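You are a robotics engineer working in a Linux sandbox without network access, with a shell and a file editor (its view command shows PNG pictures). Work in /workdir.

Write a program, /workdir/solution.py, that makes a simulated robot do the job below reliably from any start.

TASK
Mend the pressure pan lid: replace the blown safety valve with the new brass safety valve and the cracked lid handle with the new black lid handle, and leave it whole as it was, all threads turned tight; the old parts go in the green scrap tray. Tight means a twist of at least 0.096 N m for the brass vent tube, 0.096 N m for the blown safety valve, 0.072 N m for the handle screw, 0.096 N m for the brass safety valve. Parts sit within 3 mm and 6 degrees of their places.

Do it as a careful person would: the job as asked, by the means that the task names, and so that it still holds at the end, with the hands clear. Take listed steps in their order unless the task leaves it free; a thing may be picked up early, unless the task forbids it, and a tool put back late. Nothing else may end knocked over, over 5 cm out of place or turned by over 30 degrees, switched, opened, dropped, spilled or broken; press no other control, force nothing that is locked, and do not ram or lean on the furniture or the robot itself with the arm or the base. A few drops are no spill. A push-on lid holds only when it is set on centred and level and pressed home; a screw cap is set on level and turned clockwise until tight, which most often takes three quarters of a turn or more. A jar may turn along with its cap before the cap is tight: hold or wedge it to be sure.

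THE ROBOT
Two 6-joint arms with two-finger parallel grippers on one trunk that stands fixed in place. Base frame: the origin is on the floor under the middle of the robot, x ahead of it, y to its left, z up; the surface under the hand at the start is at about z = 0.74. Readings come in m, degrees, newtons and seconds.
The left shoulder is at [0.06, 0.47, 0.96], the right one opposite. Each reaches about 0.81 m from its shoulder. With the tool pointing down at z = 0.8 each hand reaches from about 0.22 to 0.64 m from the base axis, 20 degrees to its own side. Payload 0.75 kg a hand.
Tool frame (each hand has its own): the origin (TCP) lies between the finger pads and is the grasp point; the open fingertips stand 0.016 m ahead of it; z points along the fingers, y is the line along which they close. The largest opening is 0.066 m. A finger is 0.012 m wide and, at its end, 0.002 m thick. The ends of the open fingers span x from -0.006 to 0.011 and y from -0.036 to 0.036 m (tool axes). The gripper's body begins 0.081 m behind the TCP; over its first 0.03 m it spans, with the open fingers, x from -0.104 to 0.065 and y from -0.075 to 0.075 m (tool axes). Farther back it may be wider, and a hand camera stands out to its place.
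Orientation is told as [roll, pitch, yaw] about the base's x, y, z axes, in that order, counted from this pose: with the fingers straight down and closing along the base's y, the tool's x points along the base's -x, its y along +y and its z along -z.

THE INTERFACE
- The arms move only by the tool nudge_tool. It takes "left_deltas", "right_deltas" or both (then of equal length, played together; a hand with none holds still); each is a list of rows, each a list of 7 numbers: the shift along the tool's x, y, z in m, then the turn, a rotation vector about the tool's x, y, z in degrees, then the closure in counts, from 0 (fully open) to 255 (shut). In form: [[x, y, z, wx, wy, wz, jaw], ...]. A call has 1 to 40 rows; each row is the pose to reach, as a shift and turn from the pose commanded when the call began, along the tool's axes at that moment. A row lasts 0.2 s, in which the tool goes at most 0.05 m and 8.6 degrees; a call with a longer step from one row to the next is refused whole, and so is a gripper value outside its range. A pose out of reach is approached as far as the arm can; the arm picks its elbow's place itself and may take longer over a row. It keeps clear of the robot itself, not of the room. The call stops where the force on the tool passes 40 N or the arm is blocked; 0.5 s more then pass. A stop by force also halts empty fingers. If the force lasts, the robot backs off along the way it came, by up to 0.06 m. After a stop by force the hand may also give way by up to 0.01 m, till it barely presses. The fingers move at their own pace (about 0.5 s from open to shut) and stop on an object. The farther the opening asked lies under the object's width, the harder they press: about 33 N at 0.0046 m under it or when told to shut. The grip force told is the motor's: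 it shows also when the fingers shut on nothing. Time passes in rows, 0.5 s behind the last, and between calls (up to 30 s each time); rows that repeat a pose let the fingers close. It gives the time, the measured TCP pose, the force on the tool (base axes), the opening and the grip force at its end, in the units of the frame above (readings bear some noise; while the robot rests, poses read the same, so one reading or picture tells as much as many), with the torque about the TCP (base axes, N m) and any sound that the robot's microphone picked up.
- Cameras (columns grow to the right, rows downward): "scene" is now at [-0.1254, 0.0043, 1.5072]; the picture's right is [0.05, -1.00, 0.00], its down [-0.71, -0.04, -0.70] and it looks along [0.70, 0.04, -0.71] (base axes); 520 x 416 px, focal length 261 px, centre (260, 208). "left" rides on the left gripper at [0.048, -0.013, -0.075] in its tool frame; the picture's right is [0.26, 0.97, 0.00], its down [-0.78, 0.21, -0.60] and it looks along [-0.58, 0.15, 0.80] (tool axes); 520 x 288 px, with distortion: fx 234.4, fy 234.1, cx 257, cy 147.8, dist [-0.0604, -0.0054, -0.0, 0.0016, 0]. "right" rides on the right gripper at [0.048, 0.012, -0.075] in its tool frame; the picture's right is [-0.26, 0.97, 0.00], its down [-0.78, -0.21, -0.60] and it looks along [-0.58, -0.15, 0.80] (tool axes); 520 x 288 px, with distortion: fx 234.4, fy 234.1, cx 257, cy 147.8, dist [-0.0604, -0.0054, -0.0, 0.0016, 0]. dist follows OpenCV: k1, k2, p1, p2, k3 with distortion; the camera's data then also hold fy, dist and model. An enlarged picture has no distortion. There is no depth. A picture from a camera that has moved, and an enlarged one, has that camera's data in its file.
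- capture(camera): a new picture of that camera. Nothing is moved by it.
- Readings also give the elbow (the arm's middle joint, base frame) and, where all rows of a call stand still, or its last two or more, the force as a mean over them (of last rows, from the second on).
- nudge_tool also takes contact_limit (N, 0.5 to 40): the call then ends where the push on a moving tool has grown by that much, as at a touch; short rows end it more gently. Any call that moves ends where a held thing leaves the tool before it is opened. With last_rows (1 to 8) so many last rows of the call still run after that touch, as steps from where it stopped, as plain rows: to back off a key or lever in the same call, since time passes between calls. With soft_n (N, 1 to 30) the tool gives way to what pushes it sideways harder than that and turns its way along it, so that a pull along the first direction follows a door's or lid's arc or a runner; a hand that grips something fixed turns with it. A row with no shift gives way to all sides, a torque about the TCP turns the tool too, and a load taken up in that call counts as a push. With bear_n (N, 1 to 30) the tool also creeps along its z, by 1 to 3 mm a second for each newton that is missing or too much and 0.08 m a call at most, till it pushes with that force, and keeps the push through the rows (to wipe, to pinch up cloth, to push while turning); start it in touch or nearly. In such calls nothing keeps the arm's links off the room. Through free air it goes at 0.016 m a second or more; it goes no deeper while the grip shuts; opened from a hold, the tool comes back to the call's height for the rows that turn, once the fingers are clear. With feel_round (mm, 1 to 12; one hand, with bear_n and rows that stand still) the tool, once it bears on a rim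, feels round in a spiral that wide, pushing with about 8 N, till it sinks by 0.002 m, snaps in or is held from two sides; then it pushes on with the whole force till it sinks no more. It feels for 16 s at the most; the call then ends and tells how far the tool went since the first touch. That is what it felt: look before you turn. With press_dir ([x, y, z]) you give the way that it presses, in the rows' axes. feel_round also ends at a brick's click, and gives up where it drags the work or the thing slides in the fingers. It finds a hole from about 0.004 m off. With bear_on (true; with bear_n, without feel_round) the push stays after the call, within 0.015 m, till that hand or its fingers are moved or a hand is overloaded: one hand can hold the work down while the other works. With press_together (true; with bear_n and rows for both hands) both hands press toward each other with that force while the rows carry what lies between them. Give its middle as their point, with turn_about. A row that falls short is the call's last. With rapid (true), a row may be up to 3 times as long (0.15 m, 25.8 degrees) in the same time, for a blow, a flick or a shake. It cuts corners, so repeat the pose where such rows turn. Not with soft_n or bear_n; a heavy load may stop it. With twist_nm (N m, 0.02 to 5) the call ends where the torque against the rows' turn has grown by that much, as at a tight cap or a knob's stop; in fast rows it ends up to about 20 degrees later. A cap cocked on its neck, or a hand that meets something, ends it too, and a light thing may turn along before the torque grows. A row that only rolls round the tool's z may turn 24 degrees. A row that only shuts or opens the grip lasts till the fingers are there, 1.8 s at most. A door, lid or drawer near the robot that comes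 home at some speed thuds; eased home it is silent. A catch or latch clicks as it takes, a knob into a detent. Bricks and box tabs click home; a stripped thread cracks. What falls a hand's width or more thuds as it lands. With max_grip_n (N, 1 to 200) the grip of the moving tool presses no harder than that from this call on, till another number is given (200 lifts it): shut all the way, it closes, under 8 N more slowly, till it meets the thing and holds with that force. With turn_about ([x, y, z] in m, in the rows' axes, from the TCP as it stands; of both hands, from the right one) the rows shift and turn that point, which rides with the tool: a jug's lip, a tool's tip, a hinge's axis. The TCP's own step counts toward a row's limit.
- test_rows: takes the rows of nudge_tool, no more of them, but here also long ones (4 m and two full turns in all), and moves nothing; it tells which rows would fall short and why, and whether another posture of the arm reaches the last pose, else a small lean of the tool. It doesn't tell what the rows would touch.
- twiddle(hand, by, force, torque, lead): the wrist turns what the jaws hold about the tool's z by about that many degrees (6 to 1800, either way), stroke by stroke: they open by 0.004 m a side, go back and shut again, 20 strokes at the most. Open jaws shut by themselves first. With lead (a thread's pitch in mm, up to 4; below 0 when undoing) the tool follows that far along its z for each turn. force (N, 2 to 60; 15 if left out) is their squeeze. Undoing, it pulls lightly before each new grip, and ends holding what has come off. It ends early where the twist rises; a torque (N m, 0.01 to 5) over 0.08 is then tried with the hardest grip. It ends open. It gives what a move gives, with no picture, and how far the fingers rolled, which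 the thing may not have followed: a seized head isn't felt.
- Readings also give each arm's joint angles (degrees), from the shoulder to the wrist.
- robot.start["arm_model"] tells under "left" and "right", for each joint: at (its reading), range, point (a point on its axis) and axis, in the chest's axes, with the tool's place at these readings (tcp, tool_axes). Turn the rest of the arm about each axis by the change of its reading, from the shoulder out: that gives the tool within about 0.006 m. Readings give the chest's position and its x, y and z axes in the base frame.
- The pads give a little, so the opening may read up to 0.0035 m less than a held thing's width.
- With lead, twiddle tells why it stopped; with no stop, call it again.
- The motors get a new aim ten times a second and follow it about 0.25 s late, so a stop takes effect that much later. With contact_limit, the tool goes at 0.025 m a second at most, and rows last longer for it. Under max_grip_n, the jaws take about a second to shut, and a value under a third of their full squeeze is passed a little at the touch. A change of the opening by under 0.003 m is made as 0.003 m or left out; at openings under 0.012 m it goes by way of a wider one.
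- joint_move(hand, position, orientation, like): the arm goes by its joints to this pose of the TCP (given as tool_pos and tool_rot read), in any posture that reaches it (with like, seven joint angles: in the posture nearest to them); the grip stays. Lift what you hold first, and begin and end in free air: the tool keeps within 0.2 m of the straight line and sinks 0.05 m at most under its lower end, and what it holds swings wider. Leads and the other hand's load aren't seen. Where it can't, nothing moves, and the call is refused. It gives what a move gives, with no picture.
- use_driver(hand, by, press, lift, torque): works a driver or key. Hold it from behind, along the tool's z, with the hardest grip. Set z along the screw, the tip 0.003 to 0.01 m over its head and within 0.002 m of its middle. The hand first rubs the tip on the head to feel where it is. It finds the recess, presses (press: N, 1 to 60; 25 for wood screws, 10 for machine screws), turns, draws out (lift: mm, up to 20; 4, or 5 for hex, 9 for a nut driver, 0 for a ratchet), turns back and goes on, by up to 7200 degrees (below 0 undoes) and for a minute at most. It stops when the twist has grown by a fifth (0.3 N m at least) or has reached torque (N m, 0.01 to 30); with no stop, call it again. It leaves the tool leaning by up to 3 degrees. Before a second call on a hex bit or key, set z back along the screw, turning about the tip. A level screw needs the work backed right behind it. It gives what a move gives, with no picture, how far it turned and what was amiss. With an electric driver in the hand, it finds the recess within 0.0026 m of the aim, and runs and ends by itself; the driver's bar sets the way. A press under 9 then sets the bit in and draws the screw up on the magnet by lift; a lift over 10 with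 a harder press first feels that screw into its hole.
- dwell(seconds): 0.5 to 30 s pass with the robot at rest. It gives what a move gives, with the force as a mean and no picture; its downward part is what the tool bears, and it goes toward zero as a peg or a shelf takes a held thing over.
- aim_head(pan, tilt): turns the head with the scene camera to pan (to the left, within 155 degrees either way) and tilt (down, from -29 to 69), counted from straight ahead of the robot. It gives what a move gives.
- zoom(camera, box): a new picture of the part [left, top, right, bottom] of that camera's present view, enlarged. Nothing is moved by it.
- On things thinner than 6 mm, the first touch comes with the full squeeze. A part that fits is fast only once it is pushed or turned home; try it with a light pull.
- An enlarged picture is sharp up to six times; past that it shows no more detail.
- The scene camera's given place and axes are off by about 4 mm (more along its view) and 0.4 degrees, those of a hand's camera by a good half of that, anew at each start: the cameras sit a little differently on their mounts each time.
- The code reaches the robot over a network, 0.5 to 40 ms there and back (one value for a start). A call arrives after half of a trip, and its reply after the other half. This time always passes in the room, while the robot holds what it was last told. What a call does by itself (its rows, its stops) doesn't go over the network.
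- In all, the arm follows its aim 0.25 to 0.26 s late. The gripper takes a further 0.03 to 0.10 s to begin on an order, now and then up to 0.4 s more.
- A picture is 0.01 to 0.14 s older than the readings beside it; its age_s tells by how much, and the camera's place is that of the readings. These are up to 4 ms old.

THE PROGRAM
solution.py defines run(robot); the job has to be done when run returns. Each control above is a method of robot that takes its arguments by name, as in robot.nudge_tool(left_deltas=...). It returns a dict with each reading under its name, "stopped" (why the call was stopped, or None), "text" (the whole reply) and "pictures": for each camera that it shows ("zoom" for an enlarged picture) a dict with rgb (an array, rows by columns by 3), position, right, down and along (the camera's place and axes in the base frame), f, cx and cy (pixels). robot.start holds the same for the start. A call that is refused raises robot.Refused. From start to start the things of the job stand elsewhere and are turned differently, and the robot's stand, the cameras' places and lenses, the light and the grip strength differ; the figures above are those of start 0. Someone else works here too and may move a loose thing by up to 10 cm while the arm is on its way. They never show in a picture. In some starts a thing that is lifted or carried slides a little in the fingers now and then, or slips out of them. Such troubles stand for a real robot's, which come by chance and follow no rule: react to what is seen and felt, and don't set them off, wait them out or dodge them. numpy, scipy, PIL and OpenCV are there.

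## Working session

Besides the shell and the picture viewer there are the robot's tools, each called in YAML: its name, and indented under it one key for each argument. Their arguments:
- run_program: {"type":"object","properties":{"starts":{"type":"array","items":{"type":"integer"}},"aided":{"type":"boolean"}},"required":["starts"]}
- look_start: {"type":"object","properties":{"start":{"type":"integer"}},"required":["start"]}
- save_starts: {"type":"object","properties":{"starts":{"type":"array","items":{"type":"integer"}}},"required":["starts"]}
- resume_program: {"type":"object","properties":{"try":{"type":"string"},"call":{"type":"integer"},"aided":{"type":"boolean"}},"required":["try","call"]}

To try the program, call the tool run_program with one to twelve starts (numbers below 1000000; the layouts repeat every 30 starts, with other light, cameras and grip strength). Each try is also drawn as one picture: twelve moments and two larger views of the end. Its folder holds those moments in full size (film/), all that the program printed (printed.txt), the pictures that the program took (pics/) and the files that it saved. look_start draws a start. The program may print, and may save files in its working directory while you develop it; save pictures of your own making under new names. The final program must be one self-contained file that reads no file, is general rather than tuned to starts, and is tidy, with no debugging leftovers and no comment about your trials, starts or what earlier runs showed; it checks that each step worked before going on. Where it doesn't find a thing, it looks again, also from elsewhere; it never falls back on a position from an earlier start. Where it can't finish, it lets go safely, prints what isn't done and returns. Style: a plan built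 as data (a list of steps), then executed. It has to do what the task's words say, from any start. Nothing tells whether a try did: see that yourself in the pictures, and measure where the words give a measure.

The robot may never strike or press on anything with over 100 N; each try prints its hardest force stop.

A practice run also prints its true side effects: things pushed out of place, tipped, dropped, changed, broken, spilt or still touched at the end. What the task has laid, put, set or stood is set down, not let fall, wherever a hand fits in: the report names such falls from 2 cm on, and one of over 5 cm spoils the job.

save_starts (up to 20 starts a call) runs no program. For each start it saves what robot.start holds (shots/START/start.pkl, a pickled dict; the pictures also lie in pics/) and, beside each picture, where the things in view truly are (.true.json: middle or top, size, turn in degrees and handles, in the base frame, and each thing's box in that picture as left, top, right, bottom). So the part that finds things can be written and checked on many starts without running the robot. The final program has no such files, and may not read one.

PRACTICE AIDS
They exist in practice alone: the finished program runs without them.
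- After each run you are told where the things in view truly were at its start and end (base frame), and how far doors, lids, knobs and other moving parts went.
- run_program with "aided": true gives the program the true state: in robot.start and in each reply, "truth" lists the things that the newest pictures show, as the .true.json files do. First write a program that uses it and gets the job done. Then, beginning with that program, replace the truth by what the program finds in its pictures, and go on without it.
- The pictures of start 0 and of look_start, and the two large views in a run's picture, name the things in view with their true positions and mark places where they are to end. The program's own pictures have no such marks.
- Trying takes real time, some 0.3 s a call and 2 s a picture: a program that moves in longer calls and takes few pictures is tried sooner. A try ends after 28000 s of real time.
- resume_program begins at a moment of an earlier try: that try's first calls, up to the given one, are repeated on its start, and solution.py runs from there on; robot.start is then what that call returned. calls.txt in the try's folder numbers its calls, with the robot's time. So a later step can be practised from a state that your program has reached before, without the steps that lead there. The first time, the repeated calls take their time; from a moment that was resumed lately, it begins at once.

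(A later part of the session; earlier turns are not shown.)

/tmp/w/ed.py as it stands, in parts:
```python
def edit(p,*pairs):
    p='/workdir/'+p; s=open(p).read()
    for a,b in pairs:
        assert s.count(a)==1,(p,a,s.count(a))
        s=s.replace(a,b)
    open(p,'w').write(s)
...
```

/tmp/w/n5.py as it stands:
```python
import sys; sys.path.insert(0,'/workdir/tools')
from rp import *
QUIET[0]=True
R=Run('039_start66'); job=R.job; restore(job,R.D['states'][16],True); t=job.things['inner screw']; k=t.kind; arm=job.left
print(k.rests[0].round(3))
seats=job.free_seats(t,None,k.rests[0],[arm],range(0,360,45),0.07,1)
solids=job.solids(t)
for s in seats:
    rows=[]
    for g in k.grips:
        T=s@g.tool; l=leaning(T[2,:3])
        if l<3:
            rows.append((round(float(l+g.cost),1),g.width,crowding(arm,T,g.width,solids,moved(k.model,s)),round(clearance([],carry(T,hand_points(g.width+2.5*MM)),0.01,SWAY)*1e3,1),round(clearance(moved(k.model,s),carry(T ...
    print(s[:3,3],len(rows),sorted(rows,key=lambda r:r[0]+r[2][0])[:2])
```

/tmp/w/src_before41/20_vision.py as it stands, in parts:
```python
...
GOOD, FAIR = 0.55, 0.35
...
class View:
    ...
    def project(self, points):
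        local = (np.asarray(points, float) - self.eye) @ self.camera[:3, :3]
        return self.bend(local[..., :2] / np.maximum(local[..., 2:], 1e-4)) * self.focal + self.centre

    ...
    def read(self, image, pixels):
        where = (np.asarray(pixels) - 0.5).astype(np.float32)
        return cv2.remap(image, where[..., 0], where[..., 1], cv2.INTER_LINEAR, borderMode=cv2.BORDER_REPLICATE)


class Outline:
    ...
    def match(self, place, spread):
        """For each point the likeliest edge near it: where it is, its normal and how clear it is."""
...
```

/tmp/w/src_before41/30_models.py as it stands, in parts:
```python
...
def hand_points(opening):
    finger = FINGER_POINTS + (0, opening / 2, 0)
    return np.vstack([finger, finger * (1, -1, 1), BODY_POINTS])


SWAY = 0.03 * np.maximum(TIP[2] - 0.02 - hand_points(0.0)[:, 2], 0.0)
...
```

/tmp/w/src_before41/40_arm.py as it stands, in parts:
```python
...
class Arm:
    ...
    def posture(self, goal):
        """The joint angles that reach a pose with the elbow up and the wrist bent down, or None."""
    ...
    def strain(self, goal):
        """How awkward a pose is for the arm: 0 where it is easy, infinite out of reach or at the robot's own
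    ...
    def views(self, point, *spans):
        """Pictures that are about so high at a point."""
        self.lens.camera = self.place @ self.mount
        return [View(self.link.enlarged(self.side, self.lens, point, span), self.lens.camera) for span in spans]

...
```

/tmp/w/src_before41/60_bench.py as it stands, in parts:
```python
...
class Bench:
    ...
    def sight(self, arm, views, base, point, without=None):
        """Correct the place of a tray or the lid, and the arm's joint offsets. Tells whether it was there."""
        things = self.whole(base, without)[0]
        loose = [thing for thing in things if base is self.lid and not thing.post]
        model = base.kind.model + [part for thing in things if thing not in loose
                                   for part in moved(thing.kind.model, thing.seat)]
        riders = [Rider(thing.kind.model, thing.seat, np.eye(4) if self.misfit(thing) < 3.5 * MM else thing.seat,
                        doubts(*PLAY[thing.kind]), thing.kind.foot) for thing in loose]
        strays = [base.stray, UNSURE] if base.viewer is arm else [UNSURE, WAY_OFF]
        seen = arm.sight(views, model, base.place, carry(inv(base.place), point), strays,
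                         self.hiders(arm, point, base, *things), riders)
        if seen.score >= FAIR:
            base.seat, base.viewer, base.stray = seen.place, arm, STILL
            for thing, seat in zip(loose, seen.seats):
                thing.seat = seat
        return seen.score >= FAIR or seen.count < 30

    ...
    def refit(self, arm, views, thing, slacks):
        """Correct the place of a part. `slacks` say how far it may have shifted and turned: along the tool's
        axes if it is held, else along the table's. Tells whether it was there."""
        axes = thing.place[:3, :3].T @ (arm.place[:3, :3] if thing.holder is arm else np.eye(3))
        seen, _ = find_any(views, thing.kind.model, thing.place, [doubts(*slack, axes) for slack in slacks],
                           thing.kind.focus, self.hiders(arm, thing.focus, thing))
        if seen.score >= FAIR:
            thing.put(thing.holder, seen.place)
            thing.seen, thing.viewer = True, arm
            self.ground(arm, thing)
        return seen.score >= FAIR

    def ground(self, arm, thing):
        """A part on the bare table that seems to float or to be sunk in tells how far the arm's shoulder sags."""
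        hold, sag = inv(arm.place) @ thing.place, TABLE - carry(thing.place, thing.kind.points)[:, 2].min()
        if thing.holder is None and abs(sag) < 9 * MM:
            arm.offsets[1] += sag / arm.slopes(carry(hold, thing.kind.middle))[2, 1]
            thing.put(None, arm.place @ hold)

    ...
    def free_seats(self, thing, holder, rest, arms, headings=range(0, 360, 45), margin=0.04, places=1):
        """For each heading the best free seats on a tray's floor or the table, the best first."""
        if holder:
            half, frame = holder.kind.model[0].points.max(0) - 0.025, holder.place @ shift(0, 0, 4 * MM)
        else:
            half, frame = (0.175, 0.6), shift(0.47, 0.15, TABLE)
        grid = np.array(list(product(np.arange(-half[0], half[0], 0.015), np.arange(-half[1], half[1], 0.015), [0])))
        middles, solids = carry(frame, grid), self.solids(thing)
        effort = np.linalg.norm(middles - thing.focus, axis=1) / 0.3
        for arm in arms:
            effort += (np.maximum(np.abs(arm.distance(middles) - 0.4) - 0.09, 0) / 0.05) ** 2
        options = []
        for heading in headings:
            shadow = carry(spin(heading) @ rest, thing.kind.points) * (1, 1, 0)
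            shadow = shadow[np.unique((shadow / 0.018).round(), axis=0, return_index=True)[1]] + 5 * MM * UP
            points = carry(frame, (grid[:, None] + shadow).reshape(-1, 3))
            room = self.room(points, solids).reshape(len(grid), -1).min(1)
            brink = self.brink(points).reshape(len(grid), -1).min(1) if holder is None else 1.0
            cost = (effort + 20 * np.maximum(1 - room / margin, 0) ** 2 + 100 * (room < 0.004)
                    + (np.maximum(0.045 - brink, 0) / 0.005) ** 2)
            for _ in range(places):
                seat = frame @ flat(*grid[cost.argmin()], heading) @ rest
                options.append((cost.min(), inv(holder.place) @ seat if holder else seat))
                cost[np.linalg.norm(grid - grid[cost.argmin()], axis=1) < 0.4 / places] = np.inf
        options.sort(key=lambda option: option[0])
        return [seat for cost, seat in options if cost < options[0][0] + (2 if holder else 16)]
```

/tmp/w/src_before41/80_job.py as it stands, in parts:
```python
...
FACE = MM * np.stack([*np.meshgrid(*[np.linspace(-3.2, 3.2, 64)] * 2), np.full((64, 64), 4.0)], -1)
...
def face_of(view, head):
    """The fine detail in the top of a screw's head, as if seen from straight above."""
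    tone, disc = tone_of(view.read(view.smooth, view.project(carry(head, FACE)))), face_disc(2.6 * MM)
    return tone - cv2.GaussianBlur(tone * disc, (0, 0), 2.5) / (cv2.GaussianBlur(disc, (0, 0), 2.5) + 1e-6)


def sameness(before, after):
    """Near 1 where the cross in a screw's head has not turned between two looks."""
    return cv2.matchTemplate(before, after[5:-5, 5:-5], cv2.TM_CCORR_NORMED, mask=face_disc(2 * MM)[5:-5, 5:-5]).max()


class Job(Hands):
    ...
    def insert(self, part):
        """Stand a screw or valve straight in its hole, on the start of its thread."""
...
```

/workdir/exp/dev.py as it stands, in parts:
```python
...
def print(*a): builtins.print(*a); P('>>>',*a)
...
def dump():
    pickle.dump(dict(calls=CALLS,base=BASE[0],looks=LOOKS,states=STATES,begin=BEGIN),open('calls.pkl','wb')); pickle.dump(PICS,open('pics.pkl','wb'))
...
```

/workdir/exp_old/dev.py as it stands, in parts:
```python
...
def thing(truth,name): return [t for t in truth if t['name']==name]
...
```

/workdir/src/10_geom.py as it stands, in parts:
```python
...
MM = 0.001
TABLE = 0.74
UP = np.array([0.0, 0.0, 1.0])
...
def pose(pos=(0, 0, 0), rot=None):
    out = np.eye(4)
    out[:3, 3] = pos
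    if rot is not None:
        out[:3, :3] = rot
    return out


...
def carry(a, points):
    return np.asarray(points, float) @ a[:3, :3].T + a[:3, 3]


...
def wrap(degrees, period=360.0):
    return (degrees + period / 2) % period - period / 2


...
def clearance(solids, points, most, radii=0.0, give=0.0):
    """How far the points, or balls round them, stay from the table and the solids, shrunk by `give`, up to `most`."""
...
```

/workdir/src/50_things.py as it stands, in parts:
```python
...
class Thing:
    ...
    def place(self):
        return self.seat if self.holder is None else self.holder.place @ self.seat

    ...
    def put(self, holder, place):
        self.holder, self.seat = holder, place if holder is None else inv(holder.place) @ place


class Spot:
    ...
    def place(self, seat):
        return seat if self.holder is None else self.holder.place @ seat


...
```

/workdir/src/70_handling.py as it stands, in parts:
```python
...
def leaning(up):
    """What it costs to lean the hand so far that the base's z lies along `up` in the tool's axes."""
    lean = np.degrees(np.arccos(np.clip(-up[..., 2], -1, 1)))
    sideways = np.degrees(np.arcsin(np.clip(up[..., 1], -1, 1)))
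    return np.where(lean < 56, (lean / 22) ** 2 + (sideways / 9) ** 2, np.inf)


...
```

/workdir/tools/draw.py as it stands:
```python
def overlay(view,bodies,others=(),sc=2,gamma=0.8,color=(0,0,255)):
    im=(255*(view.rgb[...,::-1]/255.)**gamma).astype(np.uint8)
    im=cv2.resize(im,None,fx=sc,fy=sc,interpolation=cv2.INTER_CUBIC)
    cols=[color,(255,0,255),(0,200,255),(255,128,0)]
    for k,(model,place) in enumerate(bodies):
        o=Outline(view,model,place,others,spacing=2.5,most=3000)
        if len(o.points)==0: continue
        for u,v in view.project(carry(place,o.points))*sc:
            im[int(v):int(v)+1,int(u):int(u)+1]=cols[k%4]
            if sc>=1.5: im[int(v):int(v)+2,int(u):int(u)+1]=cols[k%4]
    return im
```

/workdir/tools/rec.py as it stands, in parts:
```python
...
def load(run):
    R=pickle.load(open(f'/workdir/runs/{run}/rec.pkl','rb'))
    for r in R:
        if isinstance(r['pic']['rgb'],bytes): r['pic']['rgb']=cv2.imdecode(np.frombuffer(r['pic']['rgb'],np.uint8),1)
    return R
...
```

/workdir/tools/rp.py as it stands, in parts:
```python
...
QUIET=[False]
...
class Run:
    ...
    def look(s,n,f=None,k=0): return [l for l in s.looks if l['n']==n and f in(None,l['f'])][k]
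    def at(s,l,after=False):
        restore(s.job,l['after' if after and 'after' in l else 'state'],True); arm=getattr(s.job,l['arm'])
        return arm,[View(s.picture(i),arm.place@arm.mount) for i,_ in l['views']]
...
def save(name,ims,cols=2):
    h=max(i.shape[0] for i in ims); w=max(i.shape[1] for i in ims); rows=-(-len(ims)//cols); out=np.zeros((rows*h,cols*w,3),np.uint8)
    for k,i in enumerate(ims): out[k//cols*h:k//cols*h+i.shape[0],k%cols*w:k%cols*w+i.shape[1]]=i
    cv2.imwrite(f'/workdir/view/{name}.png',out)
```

```bash
cd /workdir && sed -i 's/moved(k.model,s)/moved([p for p in k.model if p.blocks],s)/g' /tmp/w/n5.py && python3 /tmp/w/n5.py
```

```text
[[ 0.1  0.1  1.   0. ]
 [ 0.1  1.  -0.1 -0. ]
 [-1.   0.1  0.1  0. ]
 [ 0.   0.   0.   1. ]]
[0.5 0.4 0.7] 240 [(3.0, 0.009000000000000001, (inf, None), np.float64(-2.2), np.float64(-2.2)), (3.8, 0.009000000000000001, (inf, None), np.float64(-0.5), np.float64(-0.5))]
[0.5 0.4 0.7] 240 [(3.0, 0.009000000000000001, (inf, None), np.float64(-2.2), np.float64(-2.2)), (3.8, 0.009000000000000001, (inf, None), np.float64(-0.5), np.float64(-0.5))]
[0.5 0.4 0.7] 240 [(3.0, 0.009000000000000001, (inf, None), np.float64(-2.2), np.float64(-2.2)), (3.8, 0.009000000000000001, (inf, None), np.float64(-0.5), np.float64(-0.5))]
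[0.5 0.4 0.7] 240 [(3.0, 0.009000000000000001, (inf, None), np.float64(-2.2), np.float64(-2.2)), (3.8, 0.009000000000000001, (inf, None), np.float64(-0.5), np.float64(-0.5))]
[0.5 0.4 0.7] 240 [(3.0, 0.009000000000000001, (inf, None), np.float64(-2.2), np.float64(-2.2)), (3.8, 0.009000000000000001, (inf, None), np.float64(-0.5), np.float64(-0.5))]
[0.5 0.4 0.7] 240 [(3.0, 0.009000000000000001, (inf, None), np.float64(-2.2), np.float64(-2.2)), (3.8, 0.009000000000000001, (inf, None), np.float64(-0.5), np.float64(-0.5))]
[0.5 0.4 0.7] 240 [(3.0, 0.009000000000000001, (inf, None), np.float64(-2.2), np.float64(-2.2)), (3.8, 0.009000000000000001, (inf, None), np.float64(-0.5), np.float64(-0.5))]
[0.5 0.4 0.7] 240 [(3.0, 0.009000000000000001, (inf, None), np.float64(-2.2), np.float64(-2.2)), (3.8, 0.009000000000000001, (inf, None), np.float64(-0.5), np.float64(-0.5))]
```

```bash
cd /workdir && cat >> /tmp/w/n5.py <<'EOF'
print(k.rests[0][:3,3]*1e3,(s[2,3]-TABLE)*1e3)
for r in sorted(rows,key=lambda r:-r[3])[:8]: print(r)
EOF
python3 /tmp/w/n5.py | tail -9; sed -n '/^def lathe/,/^def /p;/^def align/,/^def /p' src/10_geom.py
```

```text
[ 6.9 -0.5  4.5] 4.508847285197182
(1.6, 0.009000000000000001, (inf, None), np.float64(2.2), np.float64(2.2))
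(1.6, 0.009000000000000001, (inf, None), np.float64(2.1), np.float64(2.1))
(1.0, 0.009000000000000001, (inf, None), np.float64(2.0), np.float64(2.0))
(1.0, 0.009000000000000001, (inf, None), np.float64(2.0), np.float64(2.0))
(1.7, 0.009000000000000001, (inf, None), np.float64(1.9), np.float64(1.8))
(1.7, 0.009000000000000001, (inf, None), np.float64(1.9), np.float64(1.9))
(2.0, 0.009000000000000001, (inf, None), np.float64(1.6), np.float64(1.6))
(1.1, 0.009000000000000001, (inf, None), np.float64(1.5), np.float64(1.5))
def align(a, b):
    """The least rotation that takes direction a to direction b."""
    axis = np.cross(unit(a), unit(b))
    if np.linalg.norm(axis) < 1e-9:
        axis = np.cross(unit(a), (0.6, 0.8, 0.01))
    return turn(unit(axis) * angle_between(a, b))


def twist(step, about):
def lathe(profile, x=0.0, y=0.0, n=48, **options):
    return Solid([p for radius, z in profile for p in circle(radius, z, x, y, n)], **options)


def box(x0, x1, half_y, z0, z1, y=0.0, **options):
```

```bash
cd /workdir && cat >> /tmp/w/n5.py <<'EOF'
print('---')
for g in k.grips:
    T=s@g.tool; l=leaning(T[2,:3]); pts=carry(T,hand_points(g.width+2.5*MM))
    if l<1 and clearance([],pts,0.01,SWAY)>1.5*MM:
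        print(g.width,round(float(l),1),[round(clearance(solids,pts+h*MM*UP,6*MM,SWAY)*1e3,1) for h in (0,4,11,20,35)],arm.strain(T),arm.posture(T),T[:3,3]*1e3)
EOF
python3 /tmp/w/n5.py | sed -n '/---/,$p' | head
```

```text
---
0.009000000000000001 0.6 [np.float64(-1.9), np.float64(2.1), 6.0, 6.0, 6.0] 0.3480906477407085 [  6.2  33.  106.1  15.7  28.4 -54.3] [510.8 397.  759.5]
0.009000000000000001 0.3 [np.float64(-1.6), np.float64(2.4), 6.0, 6.0, 6.0] 0.02778937942328303 [  8.7  35.  100.7   3.9  36.6 -41.7] [512.1 395.5 759.1]
0.009000000000000001 0.2 [np.float64(-1.5), np.float64(2.5), 6.0, 6.0, 6.0] 0.018779908176600413 [ 10.7  37.6  95.1  -3.3  45.5 -34.3] [511.9 395.8 758.4]
0.009000000000000001 0.2 [np.float64(-1.4), np.float64(2.6), 6.0, 6.0, 6.0] 0.018624054758221355 [ 10.9  37.9  94.6  -3.3  45.8 -34.1] [513.3 394.2 758.6]
0.009000000000000001 0.3 [np.float64(-1.6), np.float64(2.4), 6.0, 6.0, 6.0] 0.5399680375690331 [ 12.2  40.1  90.4  -8.1  54.2 150.1] [507.9 400.2 759.2]
0.009000000000000001 0.2 [np.float64(-1.5), np.float64(2.5), 6.0, 6.0, 6.0] 0.3383935187242169 [ 10.3  37.   96.4  -3.3  44.8 145.3] [508.2 400.  758.5]
0.009000000000000001 0.2 [np.float64(-1.3), np.float64(2.7), 6.0, 6.0, 6.0] 0.33722786648136405 [ 10.1  36.7  96.9  -3.3  44.6 145.1] [506.7 401.6 758.7]
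0.009000000000000001 0.3 [np.float64(-2.0), np.float64(2.0), 6.0, 6.0, 6.0] 0.30189445715490537 [  8.   34.4 102.3   4.2  35.6 137.4] [507.  401.4 758. ]
```

```bash
cd /workdir && sed -i 's/axis=0, return_index=True)\[1\]\] + 5 \* MM \* UP/axis=0, return_index=True)[1]] + 2 * MM * UP/' src/60_bench.py && grep -n '2 \* MM \* UP' src/60_bench.py && sed -i 's/> *TABLE+4.5\*MM)\[0\]/>TABLE+4.5*MM and q.moved(o.place).points[:,2].min()<TABLE+5*MM)[0]/' /tmp/w/mc1.py; (python3 /tmp/w/mc1.py guard 100 > /tmp/w/mc_g.txt; python3 /tmp/w/mc1.py 'new valve' 100 > /tmp/w/mc_v.txt) 2>&1 | tail -3 & python3 /tmp/w/mc1.py 'inner screw' 100 2>&1 > /tmp/w/mc_s.txt | tail -3; wait; cat /tmp/w/mc_s.txt; tail -qn2 /tmp/w/mc_[gv].txt
```

```text
212:            shadow = shadow[np.unique((shadow / 0.018).round(), axis=0, return_index=True)[1]] + 2 * MM * UP
inner screw rest 0 on None cost 4.1 give 4.5 w 0.009000000000000001 near (0.3, 'repair tray') cpu 3.2
inner screw rest 0 on repair tray cost 7.5 give 3 w 0.009000000000000001 near (0.3, 'repair tray') cpu 2.4
inner screw rest 0 on None cost 6.7 give 1.5 w 0.009000000000000001 near (3.9, 'lid') cpu 1.1
inner screw rest 0 on None cost 5.9 give 3 w 0.009000000000000001 near (0.1, 'repair tray') cpu 1.4
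inner screw rest 0 on None cost 5.6 give 3 w 0.009000000000000001 near (0.4, 'repair tray') cpu 0.8
inner screw rest 0 on repair tray cost 5.5 give 1.5 w 0.009000000000000001 near (6.2, 'screwdriver') cpu 1.6
inner screw rest 0 on repair tray cost inf give 99 w None near (5.8, 'screwdriver') cpu 6.2
inner screw rest 0 on None cost 19.8 give 1.5 w 0.005 near (2.1, 'repair tray') cpu 1.0
inner screw rest 0 on None cost 4.1 give 4.5 w 0.009000000000000001 near (0.2, 'repair tray') cpu 3.7
inner screw rest 0 on None cost 5.6 give 1.5 w 0.009000000000000001 near (4.2, 'repair tray') cpu 1.7
inner screw rest 0 on None cost 5.2 give 1.5 w 0.009000000000000001 near (9.1, 'repair tray') cpu 1.7
inner screw rest 0 on None cost inf give 99 w None near (25.6, 'lid') cpu 3.2
inner screw rest 0 on repair tray cost 5.8 give 1.5 w 0.009000000000000001 near (4.1, 'repair tray') cpu 1.5
inner screw rest 0 on None cost 8.4 give 4.5 w 0.009000000000000001 near (3.2, 'lid') cpu 3.1
inner screw rest 0 on repair tray cost 6.6 give 1.5 w 0.009000000000000001 near (0.0, 'repair tray') cpu 1.1
inner screw rest 0 on None cost 5.9 give 1.5 w 0.009000000000000001 near (1.7, 'repair tray') cpu 1.0
inner screw rest 0 on None cost 7.6 give 3 w 0.009000000000000001 near (4.7, 'repair tray') cpu 2.5
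inner screw rest 0 on None cost 19.5 give 3 w 0.005 near (0.5, 'repair tray') cpu 1.6
inner screw rest 0 on repair tray cost 13.1 give 1.5 w 0.009000000000000001 near (0.3, 'repair tray') cpu 1.6
inner screw rest 0 on None cost 5.5 give 3 w 0.009000000000000001 near (0.1, 'repair tray') cpu 2.0
inner screw rest 0 on repair tray cost 5.0 give 4.5 w 0.009000000000000001 near (1.4, 'repair tray') cpu 4.6
inner screw rest 0 on None cost 19.7 give 3 w 0.005 near (6.7, 'lid') cpu 1.3
inner screw rest 0 on None cost 4.0 give 3 w 0.009000000000000001 near (11.1, 'lid') cpu 1.8
inner screw rest 0 on None cost 6.6 give 1.5 w 0.009000000000000001 near (2.2, 'lid') cpu 0.7
inner screw rest 0 on None cost 9.1 give 1.5 w 0.009000000000000001 near (0.0, 'lid') cpu 0.8
inner screw rest 0 on None cost 17.9 give 1.5 w 0.005 near (1.8, 'repair tray') cpu 0.9
inner screw rest 0 on None cost 3.8 give 1.5 w 0.009000000000000001 near (11.2, 'repair tray') cpu 1.8
inner screw rest 0 on repair tray cost inf give 99 w None near (1.9, 'screwdriver') cpu 3.2
inner screw rest 1 on None cost inf give 99 w None near (0.4, 'lid') cpu 19.6
inner screw rest 0 on None cost inf give 99 w None near (0.1, 'lid') cpu 1.5
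inner screw rest 0 on repair tray cost 4.8 give 3 w 0.009000000000000001 near (0.4, 'repair tray') cpu 5.2
inner screw rest 0 on None cost 18.4 give 3 w 0.005 near (0.1, 'lid') cpu 2.7
inner screw rest 0 on repair tray cost 5.8 give 3 w 0.009000000000000001 near (0.1, 'repair tray') cpu 3.2
inner screw rest 0 on None cost 17.2 give 1.5 w 0.005 near (0.0, 'repair tray') cpu 1.0
inner screw rest 0 on None cost 5.3 give 3 w 0.009000000000000001 near (0.1, 'repair tray') cpu 1.5
inner screw rest 0 on None cost 6.4 give 3 w 0.009000000000000001 near (0.1, 'repair tray') cpu 1.1
inner screw n 100 dead 0.05 hard 0.29
Counter({0: 64, 1.5: 14, 3: 13, 99: 5, 4.5: 4})
guard n 100 dead 0.01 hard 0.01
Counter({0: 95, 1.5: 3, 99: 1, 3: 1})
new valve n 100 dead 0.01 hard 0.14
Counter({0: 92, 3: 4, 1.5: 3, 99: 1})
```

```bash
cd /workdir; grep -n 'STEP\|>>>' runs/039_start74/log.txt | cut -c1-110 | sed -n '12,40p'; awk '/STEP 11 /,/STEP 12 /' runs/039_start74/log.txt | grep -v 'settle\|meets_body\|line_up\|plumb\|travel\| sight ' | cut -c1-200 | head -60
```

```text
477:#580 STEP 8 lay the cracked handle in the scrap tray t 965.9 real 1799
512:#634 STEP 9 undo the blown valve t 1050.0 real 1907
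568:#694 STEP 10 put the blown valve in the scrap tray t 1190.7 real 2097
702:#854 STEP 11 stand the new valve in its hole t 1322.2 real 2320
734:#902 >>> Setback in 'stand the new valve in its hole': the new valve does not go into its place
812:#997 STEP 11 stand the new valve in its hole t 1544.6 real 2710
982:#1216 STEP 12 screw the new valve in t 1741.7 real 2948
1016:#1254 STEP 13 tighten the new valve t 1823.8 real 3051
1055:#1285 STEP 14 put the new handle on t 1865.2 real 3112
1093:#1341 STEP 15 put the guard on t 1928.7 real 3195
1140:#1406 STEP 16 stand the inner screw in its hole t 2003.4 real 3279
1192:#1480 >>> Setback in 'stand the inner screw in its hole': the inner screw does not go into its place
1220:#1510 STEP 16 stand the inner screw in its hole t 2131.8 real 3460
1302:#1619 STEP 17 stand the outer screw in its hole t 2263.7 real 3666
1357:#1690 STEP 18 start the outer screw on its thread t 2354.4 real 3795
1386:#1727 STEP 19 screw the inner screw in t 2443.1 real 3953
1470:#1826 STEP 20 tighten the inner screw t 2663.8 real 4379
2515:#2946 STEP 21 screw the outer screw in t 3993.6 real 7152
2588:#3023 STEP 22 tighten the outer screw t 4151.7 real 7489
2658:#3085 STEP 23 slide the lid back t 4226.5 real 7740
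2677:#3118 >>> left: [] real 7795
#854 STEP 11 stand the new valve in its hole t 1322.2 real 2320
#859   refit l new valve 0.48 n281 w1 moved [19.6  1.4  0.2  1.2 -2.8 15.6] on repair tray [93.5 -2.7  9.2] y55 t3 TRUE 535 499 753 y81 t90
#859  TAKE left new valve cost 0.1 lean 3 open 32 tip [ 1.  -1.7 -0.5] q [ -4.  40.  88.   3.  51. -17.]
#863   refit l new valve 0.42 n376 w0 moved [-0.4 -0.7  0.  -0.8  0.1  0.8] on repair tray [93.1 -3.4  9.2] y56 t3 TRUE 535 499 753 y81 t90
#868   refit l new valve 0.41 n378 w0 moved [-0.2 -0.  -0.  -0.4  0.3 -1. ] on repair tray [92.9 -3.5  9.2] y55 t3 TRUE 535 499 753 y81 t90
#876     sink 2 left 1.4 xyz [545.4 500.  750.8] F [-1.2 -0.4  2.4]
#877     grip l 0.0 19.5 33.5
#879   refit l new valve 0.63 n263 w2 moved [  1.9  -2.8 -14.7  -6.5  54.5 -20.4] on left [ 8.2 -3.1  0.6] y91 t51 TRUE 535 499 777 y78 t89
#879  PUT left new valve lid [46.   0.  40.4] -120 cost 23.1 lean 55 open 35 q [ 56.  55.  71. -46.  89. 129.]
#884   refit l new valve 0.44 n229 w0 moved [ 2.5 -0.1  2.3 -0.5  2.3  0.5] on left [10.7 -3.2  2.9] y91 t2 TRUE 458 171 814 y150 t37
#891   refit l new valve 0.46 n318 w0 moved [-0.3 -0.1  0.5  0.1 -0.   0.5] on left [10.4 -3.3  3.4] y92 t0 TRUE 426 187 785 y149 t35
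#900     sink 2 left 6.7 xyz [433.3 178.6 782. ] F [-6.6  6.4 12.4]
#900   sunk to 6.5 aside [ 1.6 -1.8] holes [[0.0, 0.0]]
#902   refit l new valve 0.44 n315 w0 moved [-0.2 -0.1  0.2 -0.   0.   0.5] on left [10.1 -3.3  3.6] y92 t2 TRUE 428 186 786 y149 t33
#902   learnt [0. 0. 0.] height 6.6
#902 >>> Setback in 'stand the new valve in its hole': the new valve does not go into its place
#903     bear 0 xyz [439.6 192.4 792.6] F [-4.3  7.2  2.3]
#905   refit l new valve 0.46 n231 w0 moved [ 0.2  0.  -0.2  0.1  0.1  0.2] on left [10.3 -3.3  3.4] y93 t3 TRUE 429 184 796 y150 t34
#906     grip l 0.0 19.2 32.5
#906     sink 0 left 0.0 xyz [438.7 192.6 802.9] F [ 5.8 -7.9 -6.1]
#908     sink 2 left 0.3 xyz [436.3 196.7 799.1] F [-0.5  0.8  1.9]
#910     sink 2 left 0.0 xyz [435.  198.6 794.9] F [0.5 0.4 1.7]
#911     sink 1 left -0.0 xyz [433.1 201.1 790.8] F [-1.6  3.8  2.8]
#912     sink 1 left -1.2 xyz [431.4 203.8 785.7] F [-2.6  4.2  1.7]
#914     sink 2 left 0.9 xyz [430.3 205.6 783.8] F [ 2.6 -4.4  1.5]
#916     sink 2 left 5.0 xyz [429.4 206.5 783.9] F [-3.3  5.9 10.1]
#917     bear 0 xyz [428.8 207.  784.2] F [ 0.1  0.6 -0.7]
#918     grip l 0.0312 31.2 0.0
#918   SET DOWN new valve 16 None True
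#919     bear 0 xyz [428.7 207.2 784.4] F [ 2.8 -4.1 -2. ]
#920     grip l None 31.2 0.1
#921 SEARCH new valve [([420.0, 205.0, 777.0], 83)]
#926   refit l new valve 0.31 n379 w0 moved [0. 0. 0. 0. 0. 0.] on lid [46.   0.  40.4] y-120 t0 TRUE 420 205 777 y157 t83
#926   is_at new valve lid False
#939   guesses 931 [423.3 191.5] 1.19@435,212 0.63@431,180 0.62@434,224
#939   guesses 932 [623.3 191.5] 0.51@679,265 0.49@717,162 0.45@647,199
#939   guesses 933 [223.3 191.5] 0.33@323,219 0.31@223,183 0.30@223,171
#939   guesses 934 [423.3  -8.5] 0.49@463,-108 0.49@476,-107 0.43@452,-108
#939   guesses 935 [423.3 391.5] 0.73@417,442 0.67@337,450 0.57@340,467
#939   guesses 936 [623.3  -8.5] 0.53@709,-79 0.48@721,-80 0.47@682,59
#939   guesses 937 [623.3 391.5] 0.44@682,305 0.41@638,327 0.40@709,348
#939   guesses 938 [223.3  -8.5] 0.38@273,-94 0.36@286,-92 0.35@321,-96
#939   guesses 939 [223.3 391.5] 0.38@131,429 0.37@221,331 0.37@221,432
#943  identify new valve [435.1 212.1 751. ] 0.00 TRUE [([420.0, 205.0, 777.0], 83)]
#948  identify new valve [423.3 191.5 745.4] 0.00 TRUE [([421.0, 204.0, 777.0], 90)]
#953  identify new valve [379.9 191.5 745.4] 0.00 TRUE [([421.0, 204.0, 777.0], 90)]
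#958  identify new valve [423.3 148.1 745.4] 0.00 TRUE [([421.0, 204.0, 777.0], 90)]
#963  identify new valve [423.3 235.  745.4] 0.00 TRUE [([421.0, 204.0, 777.0], 90)]
#968  identify new valve [466.8 191.5 745.4] 0.00 TRUE [([421.0, 204.0, 777.0], 90)]
#973  identify new valve [379.9 148.1 745.4] 0.00 TRUE [([421.0, 204.0, 777.0], 90)]
#978  identify new valve [379.9 235.  745.4] 0.00 TRUE [([421.0, 204.0, 777.0], 90)]
#983  identify new valve [466.8 148.1 745.4] 0.00 TRUE [([421.0, 204.0, 777.0], 90)]
#988  identify new valve [466.8 235.  745.4] 0.00 TRUE [([421.0, 204.0, 777.0], 90)]
#988   guesses 931 [423.3 191.5] 1.21@420,206 0.95@422,216 0.63@413,198
#988   guesses 932 [623.3 191.5] 0.56@679,265 0.56@640,199 0.53@702,104
#988   guesses 933 [223.3 191.5] 0.59@218,102 0.59@218,91 0.58@218,129
#988   guesses 934 [423.3  -8.5] 0.52@476,-101 0.47@463,-102 0.44@326,-89
#988   guesses 935 [423.3 391.5] 0.71@425,454 0.70@419,440 0.64@339,451
#988   guesses 936 [623.3  -8.5] 0.64@708,-18 0.62@689,75 0.54@710,-79
#988   guesses 937 [623.3 391.5] 0.54@563,479 0.52@566,389 0.47@571,486
```

```bash
cd /workdir && grep -n 'FAIR, GOOD\|^FAIR\|^GOOD' src/*.py; sed -n '/^def find_any/,/^def [a-z]*(/p' src/20_vision.py | head -30; cat > /tmp/w/s1.py <<'EOF'
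import glob,re,collections,numpy as np
D=collections.defaultdict(list)
for f in glob.glob('/workdir/runs/03[89]_*/log.txt'):
    for l in open(f):
        m=re.match(r'#(\d+)\s+refit (\w) (.*?) (\d\.\d\d) n(\d+) w(\d) moved \[(.*?)\] on (.*?) \[',l)
        if m:
            h=m[8]; h='hand' if h in('left','right') else h
            D[m[3],h,int(m[6])].append((float(m[4]),f.split('/')[-2][2:].replace('start',''),int(m[1])))
for k in sorted(D):
    v=sorted(D[k]); s=np.array([x[0] for x in v])
    print(k,len(v),np.percentile(s,[5,50]).round(2),' '.join('%.2f@%s#%d'%x for x in v[:4] if x[0]<0.6))
EOF
python3 /tmp/w/s1.py
```

```text
src/20_vision.py:5:GOOD, FAIR = 0.55, 0.35
def find_any(views, model, place, guesses, about, others, riders=()):
    """`find` with ever wider doubts, till the fit is good. Gives the best fit and which doubt led to it."""
    fits = []
    for doubt in guesses:
        fits.append(find(views, model, place, doubt, about, others, riders))
        if fits[-1].score > GOOD:
            break
    which = int(np.argmax([seen.score - 0.04 * k for k, seen in enumerate(fits)]))
    return fits[which], which
('blown valve', 'None', 0) 32 [0.85 0.93] 
('blown valve', 'hand', 0) 60 [0.66 0.84] 
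('blown valve', 'lid', 0) 253 [0.8  0.89] 
('blown valve', 'scrap tray', 0) 22 [0.64 0.88] 
('cracked handle', 'None', 0) 4 [0.88 0.9 ] 
('cracked handle', 'hand', 0) 45 [0.81 0.89] 
('cracked handle', 'hand', 1) 1 [0.95 0.95] 
('cracked handle', 'lid', 0) 72 [0.8  0.88] 
('cracked handle', 'scrap tray', 0) 22 [0.8  0.89] 
('guard', 'hand', 0) 216 [0.73 0.82] 
('guard', 'lid', 0) 180 [0.72 0.81] 
('guard', 'lid', 1) 4 [0.55 0.74] 0.52@9_90#962
('guard', 'repair tray', 0) 91 [0.8  0.87] 
('inner screw', 'hand', 0) 185 [0.82 0.9 ] 
('inner screw', 'lid', 0) 1318 [0.8  0.86] 
('inner screw', 'repair tray', 0) 94 [0.68 0.76] 
('new handle', 'hand', 0) 76 [0.75 0.85] 0.57@9_100#934
('new handle', 'hand', 1) 1 [0.9 0.9] 
('new handle', 'lid', 0) 35 [0.88 0.92] 
('new handle', 'repair tray', 0) 61 [0.76 0.82] 
('new valve', 'None', 0) 86 [0.62 0.79] 0.00@8_71#696 0.00@8_71#702 0.13@9_97#747 0.23@9_97#739
('new valve', 'None', 1) 3 [0.12 0.17] 0.12@9_79#759 0.17@9_79#753 0.38@9_97#734
('new valve', 'hand', 0) 108 [0.65 0.88] 0.44@9_74#884 0.44@9_74#902 0.46@9_74#891 0.46@9_74#905
('new valve', 'hand', 2) 1 [0.63 0.63] 
('new valve', 'lid', 0) 267 [0.84 0.89] 0.31@9_74#926
('new valve', 'repair tray', 0) 23 [0.45 0.84] 0.41@9_74#868 0.42@9_74#863
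('new valve', 'repair tray', 1) 3 [0.29 0.33] 0.29@8_68#714 0.33@8_68#720 0.48@9_74#859
('outer screw', 'None', 0) 3 [0.24 0.36] 0.23@9_75#559 0.36@9_75#655 0.42@9_75#541
('outer screw', 'None', 1) 3 [0.62 0.63] 
('outer screw', 'hand', 0) 179 [0.83 0.9 ] 
('outer screw', 'lid', 0) 1168 [0.79 0.87] 
('outer screw', 'repair tray', 0) 83 [0.69 0.78] 
```

```bash
cd /workdir && python3 - <<'EOF'
exec(open('/tmp/w/ed.py').read())
edit('src/20_vision.py',('GOOD, FAIR = 0.55, 0.35','GOOD, PLAIN, FAIR = 0.55, 0.5, 0.35'))
edit('src/60_bench.py',('''        if seen.score >= FAIR:
            thing.put(thing.holder, seen.place)''','''        if seen.score >= PLAIN:
            thing.put(thing.holder, seen.place)'''),('''            self.ground(arm, thing)
        return seen.score >= FAIR''','''            self.ground(arm, thing)
        return seen.score >= PLAIN'''))
EOF
grep INJECT runs/039_start74/log.txt; awk '/STEP 20 /,/STEP 21 /' runs/039_start74/log.txt | grep 'askew\|WRENCHED\|STRAIGHT\|trimmed\|TAKE' | cut -c1-190
```

```text
#0 INJECT inner screw ['guard']
#332 INJECTED: left caught
#1896   WRENCHED inner screw 1 calls 70 wound 2318 TRUE 407 139 785 y-89 t0
#1900   askew new handle False [-0.3  0.3  0.   0.  -0.   0.2] TRUE 393 84 769 y-105 t0 TRUE 427 210 760 y-105 t0
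#1900   askew guard False [1.  0.3 0.  0.  0.  1.9] TRUE 404 124 801 y-103 t0 TRUE 427 210 760 y-105 t0
#1984   WRENCHED inner screw -1 calls 84 wound 2048 TRUE 406 139 785 y9 t0
#1986  TAKE left guard cost 0.1 lean 0 open 48 tip [124.5   0.   57. ] q [ 47.  40.  78.   0.  63. -57.]
#2014   trimmed 10 [ 0.  -0.6  0.3  1.2 -0.  -0.2]
#2019   STRAIGHTENED guard 33 0.5
#2593   WRENCHED inner screw 1 calls 527 wound 2948 TRUE 396 140 785 y-110 t0
#2597   askew new handle True [ 0.  -2.2 -0.   0.  -0.  -2.7] TRUE 373 86 769 y-114 t0 TRUE 422 209 760 y-110 t0
#2597   askew guard False [-0.7 -0.5 -0.   0.  -0.  -1.2] TRUE 391 127 801 y-112 t0 TRUE 422 209 760 y-110 t0
#2699   WRENCHED inner screw -1 calls 102 wound 2049 TRUE 394 141 785 y-102 t0
#2701  TAKE left new handle cost 0.4 lean 0 open 44 tip [143.    0.   35.5] q [ 50.  41.  80.   0.  61. -63.]
#2752   trimmed 36 [-0.1 -0.2 -1.1  3.6  0.7  0.3]
#2757   STRAIGHTENED new handle 56 0.9
#2942   WRENCHED inner screw 1 calls 152 wound 2427 TRUE 393 148 785 y-106 t0
#2946   askew new handle False [ 0.9 -1.9 -0.   0.   0.  -2.4] TRUE 371 94 769 y-112 t0 TRUE 417 218 760 y-109 t0
#2946   askew guard False [-1.  -0.4  0.   0.   0.  -0.8] TRUE 388 136 801 y-111 t0 TRUE 417 218 760 y-109 t0
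```

```bash
cd /workdir && grep 'STEP 1[6-9]\|STEP 2\|>>>\|INJECT' runs/039_start90/log.txt | cut -c1-110; awk '/STEP 22 /,/STEP 23 /' runs/039_start90/log.txt | grep 'sameness\|WRENCHED\|>>>\|engage' | awk '/sameness/{s=$3;next} /engage/{print $1,s,$0; s=""; next}{print}' | cut -c1-120 | head -70
```

```text
#0 INJECT outer screw ['guard']
#0 >>> inject outer screw ['guard']
#74 STEP 2 undo most of the outer screw t 98.0 real 212
#368 INJECTED: left caught
#398 >>> Setback in 'stand the outer screw in the rack': the outer screw is not free yet
#920 STEP 16 stand the inner screw in its hole t 1550.4 real 2556
#965 >>> Setback in 'stand the inner screw in its hole': the inner screw does not go into its place
#997 STEP 16 stand the inner screw in its hole t 1645.1 real 2700
#1098 STEP 17 stand the outer screw in its hole t 1762.3 real 2872
#1213 STEP 18 start the outer screw on its thread t 1903.2 real 3107
#1262 STEP 19 screw the inner screw in t 2000.6 real 3277
#1329 STEP 20 tighten the inner screw t 2190.6 real 3671
#1662 STEP 21 screw the outer screw in t 2581.2 real 4458
#1761 STEP 22 tighten the outer screw t 2762.3 real 4851
#2551 >>> Setback in 'tighten the outer screw': the outer screw does not get tight
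#2588 STEP 22 tighten the outer screw t 3741.3 real 7619
#2698 STEP 23 slide the lid back t 3872.2 real 7984
#2735 >>> left: [] real 8078
#1771  #1771   engage 10 rise 0.3 wound 2318 tip [ 1.   0.8 55. ]
#1782  #1782   engage 4 rise 0.4 wound 2355 tip [ 0.5 -0.3 55.1]
#1793 0.48 #1793   engage 4 rise 0.3 wound 2392 tip [ 1.1  0.3 55.2]
#1812 0.67 #1812   engage 12 rise 0.6 wound 2392 tip [-0.4 -0.5 55.3]
#1839 0.49 #1839   engage 20 rise 0.5 wound 2430 tip [ 0.7  0.8 54.9]
#1858 0.49 #1858   engage 12 rise 0.6 wound 2467 tip [-0.3 -0.9 54.9]
#1876 0.47 #1876   engage 11 rise 0.7 wound 2505 tip [ 0.2 -0.1 54.7]
#1922 0.44 #1922   engage 39 rise 0.7 wound 2542 tip [-0.2  0.1 54.6]
#1933 0.72 #1933   engage 4 rise 0.6 wound 2529 tip [-0.8  0.5 54.5]
#1956 0.56 #1956   engage 16 rise 0.5 wound 2553 tip [-0.  -0.2 54.6]
#1982 0.49 #1982   engage 19 rise 0.5 wound 2590 tip [ 0.3 -0.5 54.5]
#2010 0.30 #2010   engage 21 rise 0.6 wound 2627 tip [-0.3 -1.  54.6]
#2052 0.29 #2052   engage 35 rise 0.5 wound 2664 tip [ 0.1 -0.2 54.4]
#2081 0.36 #2081   engage 22 rise 0.5 wound 2701 tip [ 0.3  0.2 54.6]
#2128 0.53 #2128   engage 40 rise 0.5 wound 2739 tip [ 0.   0.2 54.5]
#2153 0.59 #2153   engage 18 rise 0.7 wound 2776 tip [ 0.2  0.1 54.7]
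#2197 0.35 #2197   engage 37 rise 0.5 wound 2813 tip [ 0.3 -0.2 54.4]
#2227 0.47 #2227   engage 23 rise 0.5 wound 2851 tip [ 0.5  0.  54.6]
#2246 0.34 #2246   engage 12 rise 0.5 wound 2888 tip [-0.1 -0.4 55. ]
#2264 0.64 #2264   engage 11 rise 0.3 wound 2889 tip [ 1.1  0.3 54.7]
#2275 0.60 #2275   engage 4 rise 0.5 wound 2888 tip [ 0.2  0.1 54.9]
#2302 0.53 #2302   engage 20 rise 0.5 wound 2926 tip [ 0.2  0.5 54.7]
#2318 0.61 #2318   engage 9 rise 0.4 wound 2926 tip [ 0.1 -0.6 55.1]
#2329 0.47 #2329   engage 4 rise 0.4 wound 2964 tip [ 0.4  0.2 54.9]
#2340 0.47 #2340   engage 4 rise 0.3 wound 3001 tip [ 0.2 -0.5 55. ]
#2351 0.65 #2351   engage 4 rise 0.5 wound 3002 tip [ 0.3 -1.  55. ]
#2362 0.36 #2362   engage 4 rise 0.5 wound 3040 tip [ 0.6 -0.6 55.2]
#2373 0.53 #2373   engage 4 rise 0.3 wound 3078 tip [ 0.8  0.3 55.1]
#2384 0.43 #2384   engage 4 rise 0.1 wound 3117 tip [ 0.8 -0.7 55.3]
#2403 0.63 #2403   engage 12 rise 0.2 wound 3117 tip [ 0.6  0.3 55.5]
#2447 0.77 #2447   engage 37 rise 0.4 wound 3118 tip [ 0.5  0.8 54.5]
#2458 0.51 #2458   engage 4 rise 0.4 wound 3155 tip [-0.6 -0.6 54.7]
#2469 0.57 #2469   engage 4 rise 0.3 wound 3193 tip [-0.6 -0.2 54.8]
#2490 0.63 #2490   engage 14 rise 0.0 wound 3193 tip [-0.8  0.1 55.1]
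#2513 0.61 #2513   engage 19 rise 0.4 wound 3155 tip [ 0.2 -1.  54.5]
#2540 0.52 #2540   engage 20 rise 0.5 wound 3192 tip [ 0.9  1.2 54.6]
#2551 0.53 #2551   engage 4 rise 0.5 wound 3229 tip [ 0.2  0.9 54.6]
#2551 >>> Setback in 'tighten the outer screw': the outer screw does not get tight
#2627 0.61 #2627   engage 39 rise 0.2 wound 3192 tip [ 0.1  0.9 54.4]
#2651  #2651   engage 17 rise 0.3 wound 3223 tip [ 0.5  0.9 54.3]
#2662 0.72 #2662   engage 4 rise 0.3 wound 3224 tip [-0.4  0.6 54.6]
#2679 0.63 #2679   engage 10 rise 0.3 wound 3229 tip [ 0.  -0.3 54.8]
#2696 0.72 #2696   engage 10 rise 0.1 wound 3230 tip [ 0.5 -0.3 54.6]
#2696   WRENCHED outer screw 1 calls 108 wound 3192 TRUE 387 60 785 y64 t0
```

```bash
cd /workdir && cat > /tmp/w/sm1.py <<'EOF'
import sys,re; sys.path.insert(0,'/workdir/tools')
from rp import *
QUIET[0]=True; out=[]
for d in sorted(glob.glob('/workdir/runs/03[89]_*'))[int(sys.argv[1])::2]:
    name=d.split('/')[-1]; R=Run(name); L=open(d+'/log.txt').read().split('\n')
    last={}; prev=None; lidy=None; pend=None; rolls=[]
    for l in L:
        m=re.match(r'#(\d+)\s+sight l lid .*TRUE.* y(-?\d+) t',l)
        if m: lidy=int(m[2])
        m=re.match(r'#(\d+)\s+refit l (\w+ screw) .*TRUE.* y(-?\d+) t',l)
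        if m: last=dict(n=int(m[1]),name=m[2],yaw=int(m[3])-lidy if lidy is not None else 0)
        m=re.match(r'#(\d+)\s+roll (-?[\d.]+)',l)
        if m: rolls.append(float(m[2]))
        if re.match(r'#\d+\s+engage',l): pend=(prev,last,rolls); prev=last; rolls=[]
        m=re.match(r'#(\d+)\s+sameness ([\d.-]+)',l)
        if m and pend[0]:
            faces=[]; raws=[]
            for e in pend[:2]:
                lk=R.look(e['n'],'refit',-1); arm,views=R.at(lk,True); p=R.job.things[e['name']]
                head=pose(p.place[:3,3],R.job.lid.place[:3,:3]); v=views[0]
                faces.append(face_of(v,head)); raws.append(v.read(v.rgb.astype(np.float32),v.project(carry(head,FACE))))
            out.append(dict(run=name,n=int(m[1]),s=float(m[2]),faces=faces,raws=raws,turn=wrap(pend[0]['yaw']-pend[1]['yaw']),rolls=pend[2],part=e['name']))
    print(name,len(out),flush=True)
pickle.dump(out,open('/tmp/w/sm_%s.pkl'%sys.argv[1],'wb'))
EOF
(python3 /tmp/w/sm1.py 0 | tail -1) & python3 /tmp/w/sm1.py 1 | tail -1; wait; cat > /tmp/w/sm2.py <<'EOF'
import sys; sys.path.insert(0,'/workdir/tools')
from rp import *
QUIET[0]=True
D=sum([pickle.load(open('/tmp/w/sm_%d.pkl'%k,'rb')) for k in (0,1)],[])
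print(np.abs([d['s']-sameness(*d['faces']) for d in D]).mean())
for run in sorted({d['run'] for d in D}):
    x=[d for d in D if d['run']==run]
    f=lambda v:'%d: %s'%(len(v),np.round(np.percentile(v,[0,50,100])*100) if v else '')
    print(run,'still',f([d['s'] for d in x if abs(d['turn'])<4]),'turned',f([d['s'] for d in x if abs(d['turn'])>22]),'part',[(int(d['turn']),d['s']) for d in x if 4<=abs(d['turn'])<=22][:5])
EOF
python3 /tmp/w/sm2.py
```

```text
039_start97 162
039_start94 262
0.0048402827
038_start60 still 8: [71. 78. 84.] turned 4: [15. 26. 42.] part [(5, 0.84), (16, 0.41)]
038_start61 still 10: [24. 82. 90.] turned 4: [ 7. 10. 17.] part []
038_start62 still 8: [71. 88. 92.] turned 4: [ 3.  8. 18.] part [(8, 0.59)]
038_start64 still 8: [70. 82. 87.] turned 4: [13. 14. 16.] part []
038_start67 still 7: [69. 77. 82.] turned 4: [ 4.  8. 11.] part [(5, 0.68)]
038_start68 still 8: [85. 89. 92.] turned 4: [16. 22. 32.] part []
038_start69 still 7: [87. 93. 94.] turned 4: [22. 43. 60.] part [(5, 0.8)]
038_start70 still 0:  turned 4: [13. 31. 39.] part []
038_start71 still 8: [49. 74. 80.] turned 3: [ 2. 22. 23.] part [(-16, 0.44), (6, 0.61), (4, 0.63), (4, 0.73), (17, 0.6)]
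038_start72 still 11: [51. 72. 88.] turned 4: [ 1.  9. 21.] part [(8, 0.21), (21, 0.49)]
038_start73 still 7: [80. 84. 93.] turned 6: [ 5.  8. 21.] part [(4, 0.87)]
038_start78 still 11: [55. 76. 89.] turned 4: [ 5.  6. 14.] part []
039_start100 still 11: [80. 86. 90.] turned 6: [ 9. 19. 26.] part [(-13, 0.58), (4, 0.75), (9, 0.56)]
039_start107 still 21: [37. 61. 81.] turned 4: [10. 17. 20.] part [(7, 0.61), (4, 0.53)]
039_start65 still 0:  turned 4: [17. 25. 35.] part []
039_start66 still 13: [76. 86. 89.] turned 10: [ 3. 10. 29.] part [(5, 0.83), (4, 0.8), (4, 0.77), (4, 0.87)]
039_start74 still 49: [35. 62. 88.] turned 7: [11. 26. 30.] part [(-4, 0.59)]
039_start75 still 0:  turned 4: [ 3. 18. 23.] part []
039_start76 still 13: [66. 83. 89.] turned 7: [ 4. 10. 21.] part [(21, 0.31), (13, 0.74), (18, 0.42)]
039_start79 still 0:  turned 3: [15. 25. 26.] part [(-17, 0.3)]
039_start90 still 48: [29. 60. 94.] turned 6: [18. 34. 49.] part [(-22, 0.28), (10, 0.34)]
039_start93 still 12: [70. 90. 95.] turned 6: [10. 36. 53.] part [(4, 0.84), (-4, 0.78), (-13, 0.42), (4, 0.8)]
039_start94 still 12: [63. 76. 90.] turned 7: [ 4.  9. 14.] part [(4, 0.64), (4, 0.79)]
039_start97 still 0:  turned 4: [ 5.  9. 23.] part []
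```

```bash
cd /workdir && cat > /tmp/w/sm3.py <<'EOF'
import sys; sys.path.insert(0,'/workdir/tools')
from rp import *
QUIET[0]=True
D=sum([pickle.load(open('/tmp/w/sm_%d.pkl'%k,'rb')) for k in (0,1)],[])
low=sorted([d for d in D if abs(d['turn'])<4],key=lambda d:d['s']); hi=sorted([d for d in D if abs(d['turn'])>22],key=lambda d:-d['s'])
sel=low[:1]+low[1:40:4]+hi[:5]; ims=[]
for d in sel:
    row=[np.clip(r*(150/r.mean()),0,255).astype(np.uint8)[...,::-1] for r in d['raws']]+[np.clip(128+f*500,0,255).astype(np.uint8)[...,::-1] for f in d['faces']]
    im=cv2.resize(np.hstack(row),None,fx=2,fy=2); cv2.putText(im,'%s#%d %.2f t%d'%(d['run'][9:],d['n'],d['s'],d['turn']),(2,12),0,0.45,(0,255,255)); ims.append(im)
save('sm',ims,2)
EOF
python3 /tmp/w/sm3.py
```

```text
(no output)
```

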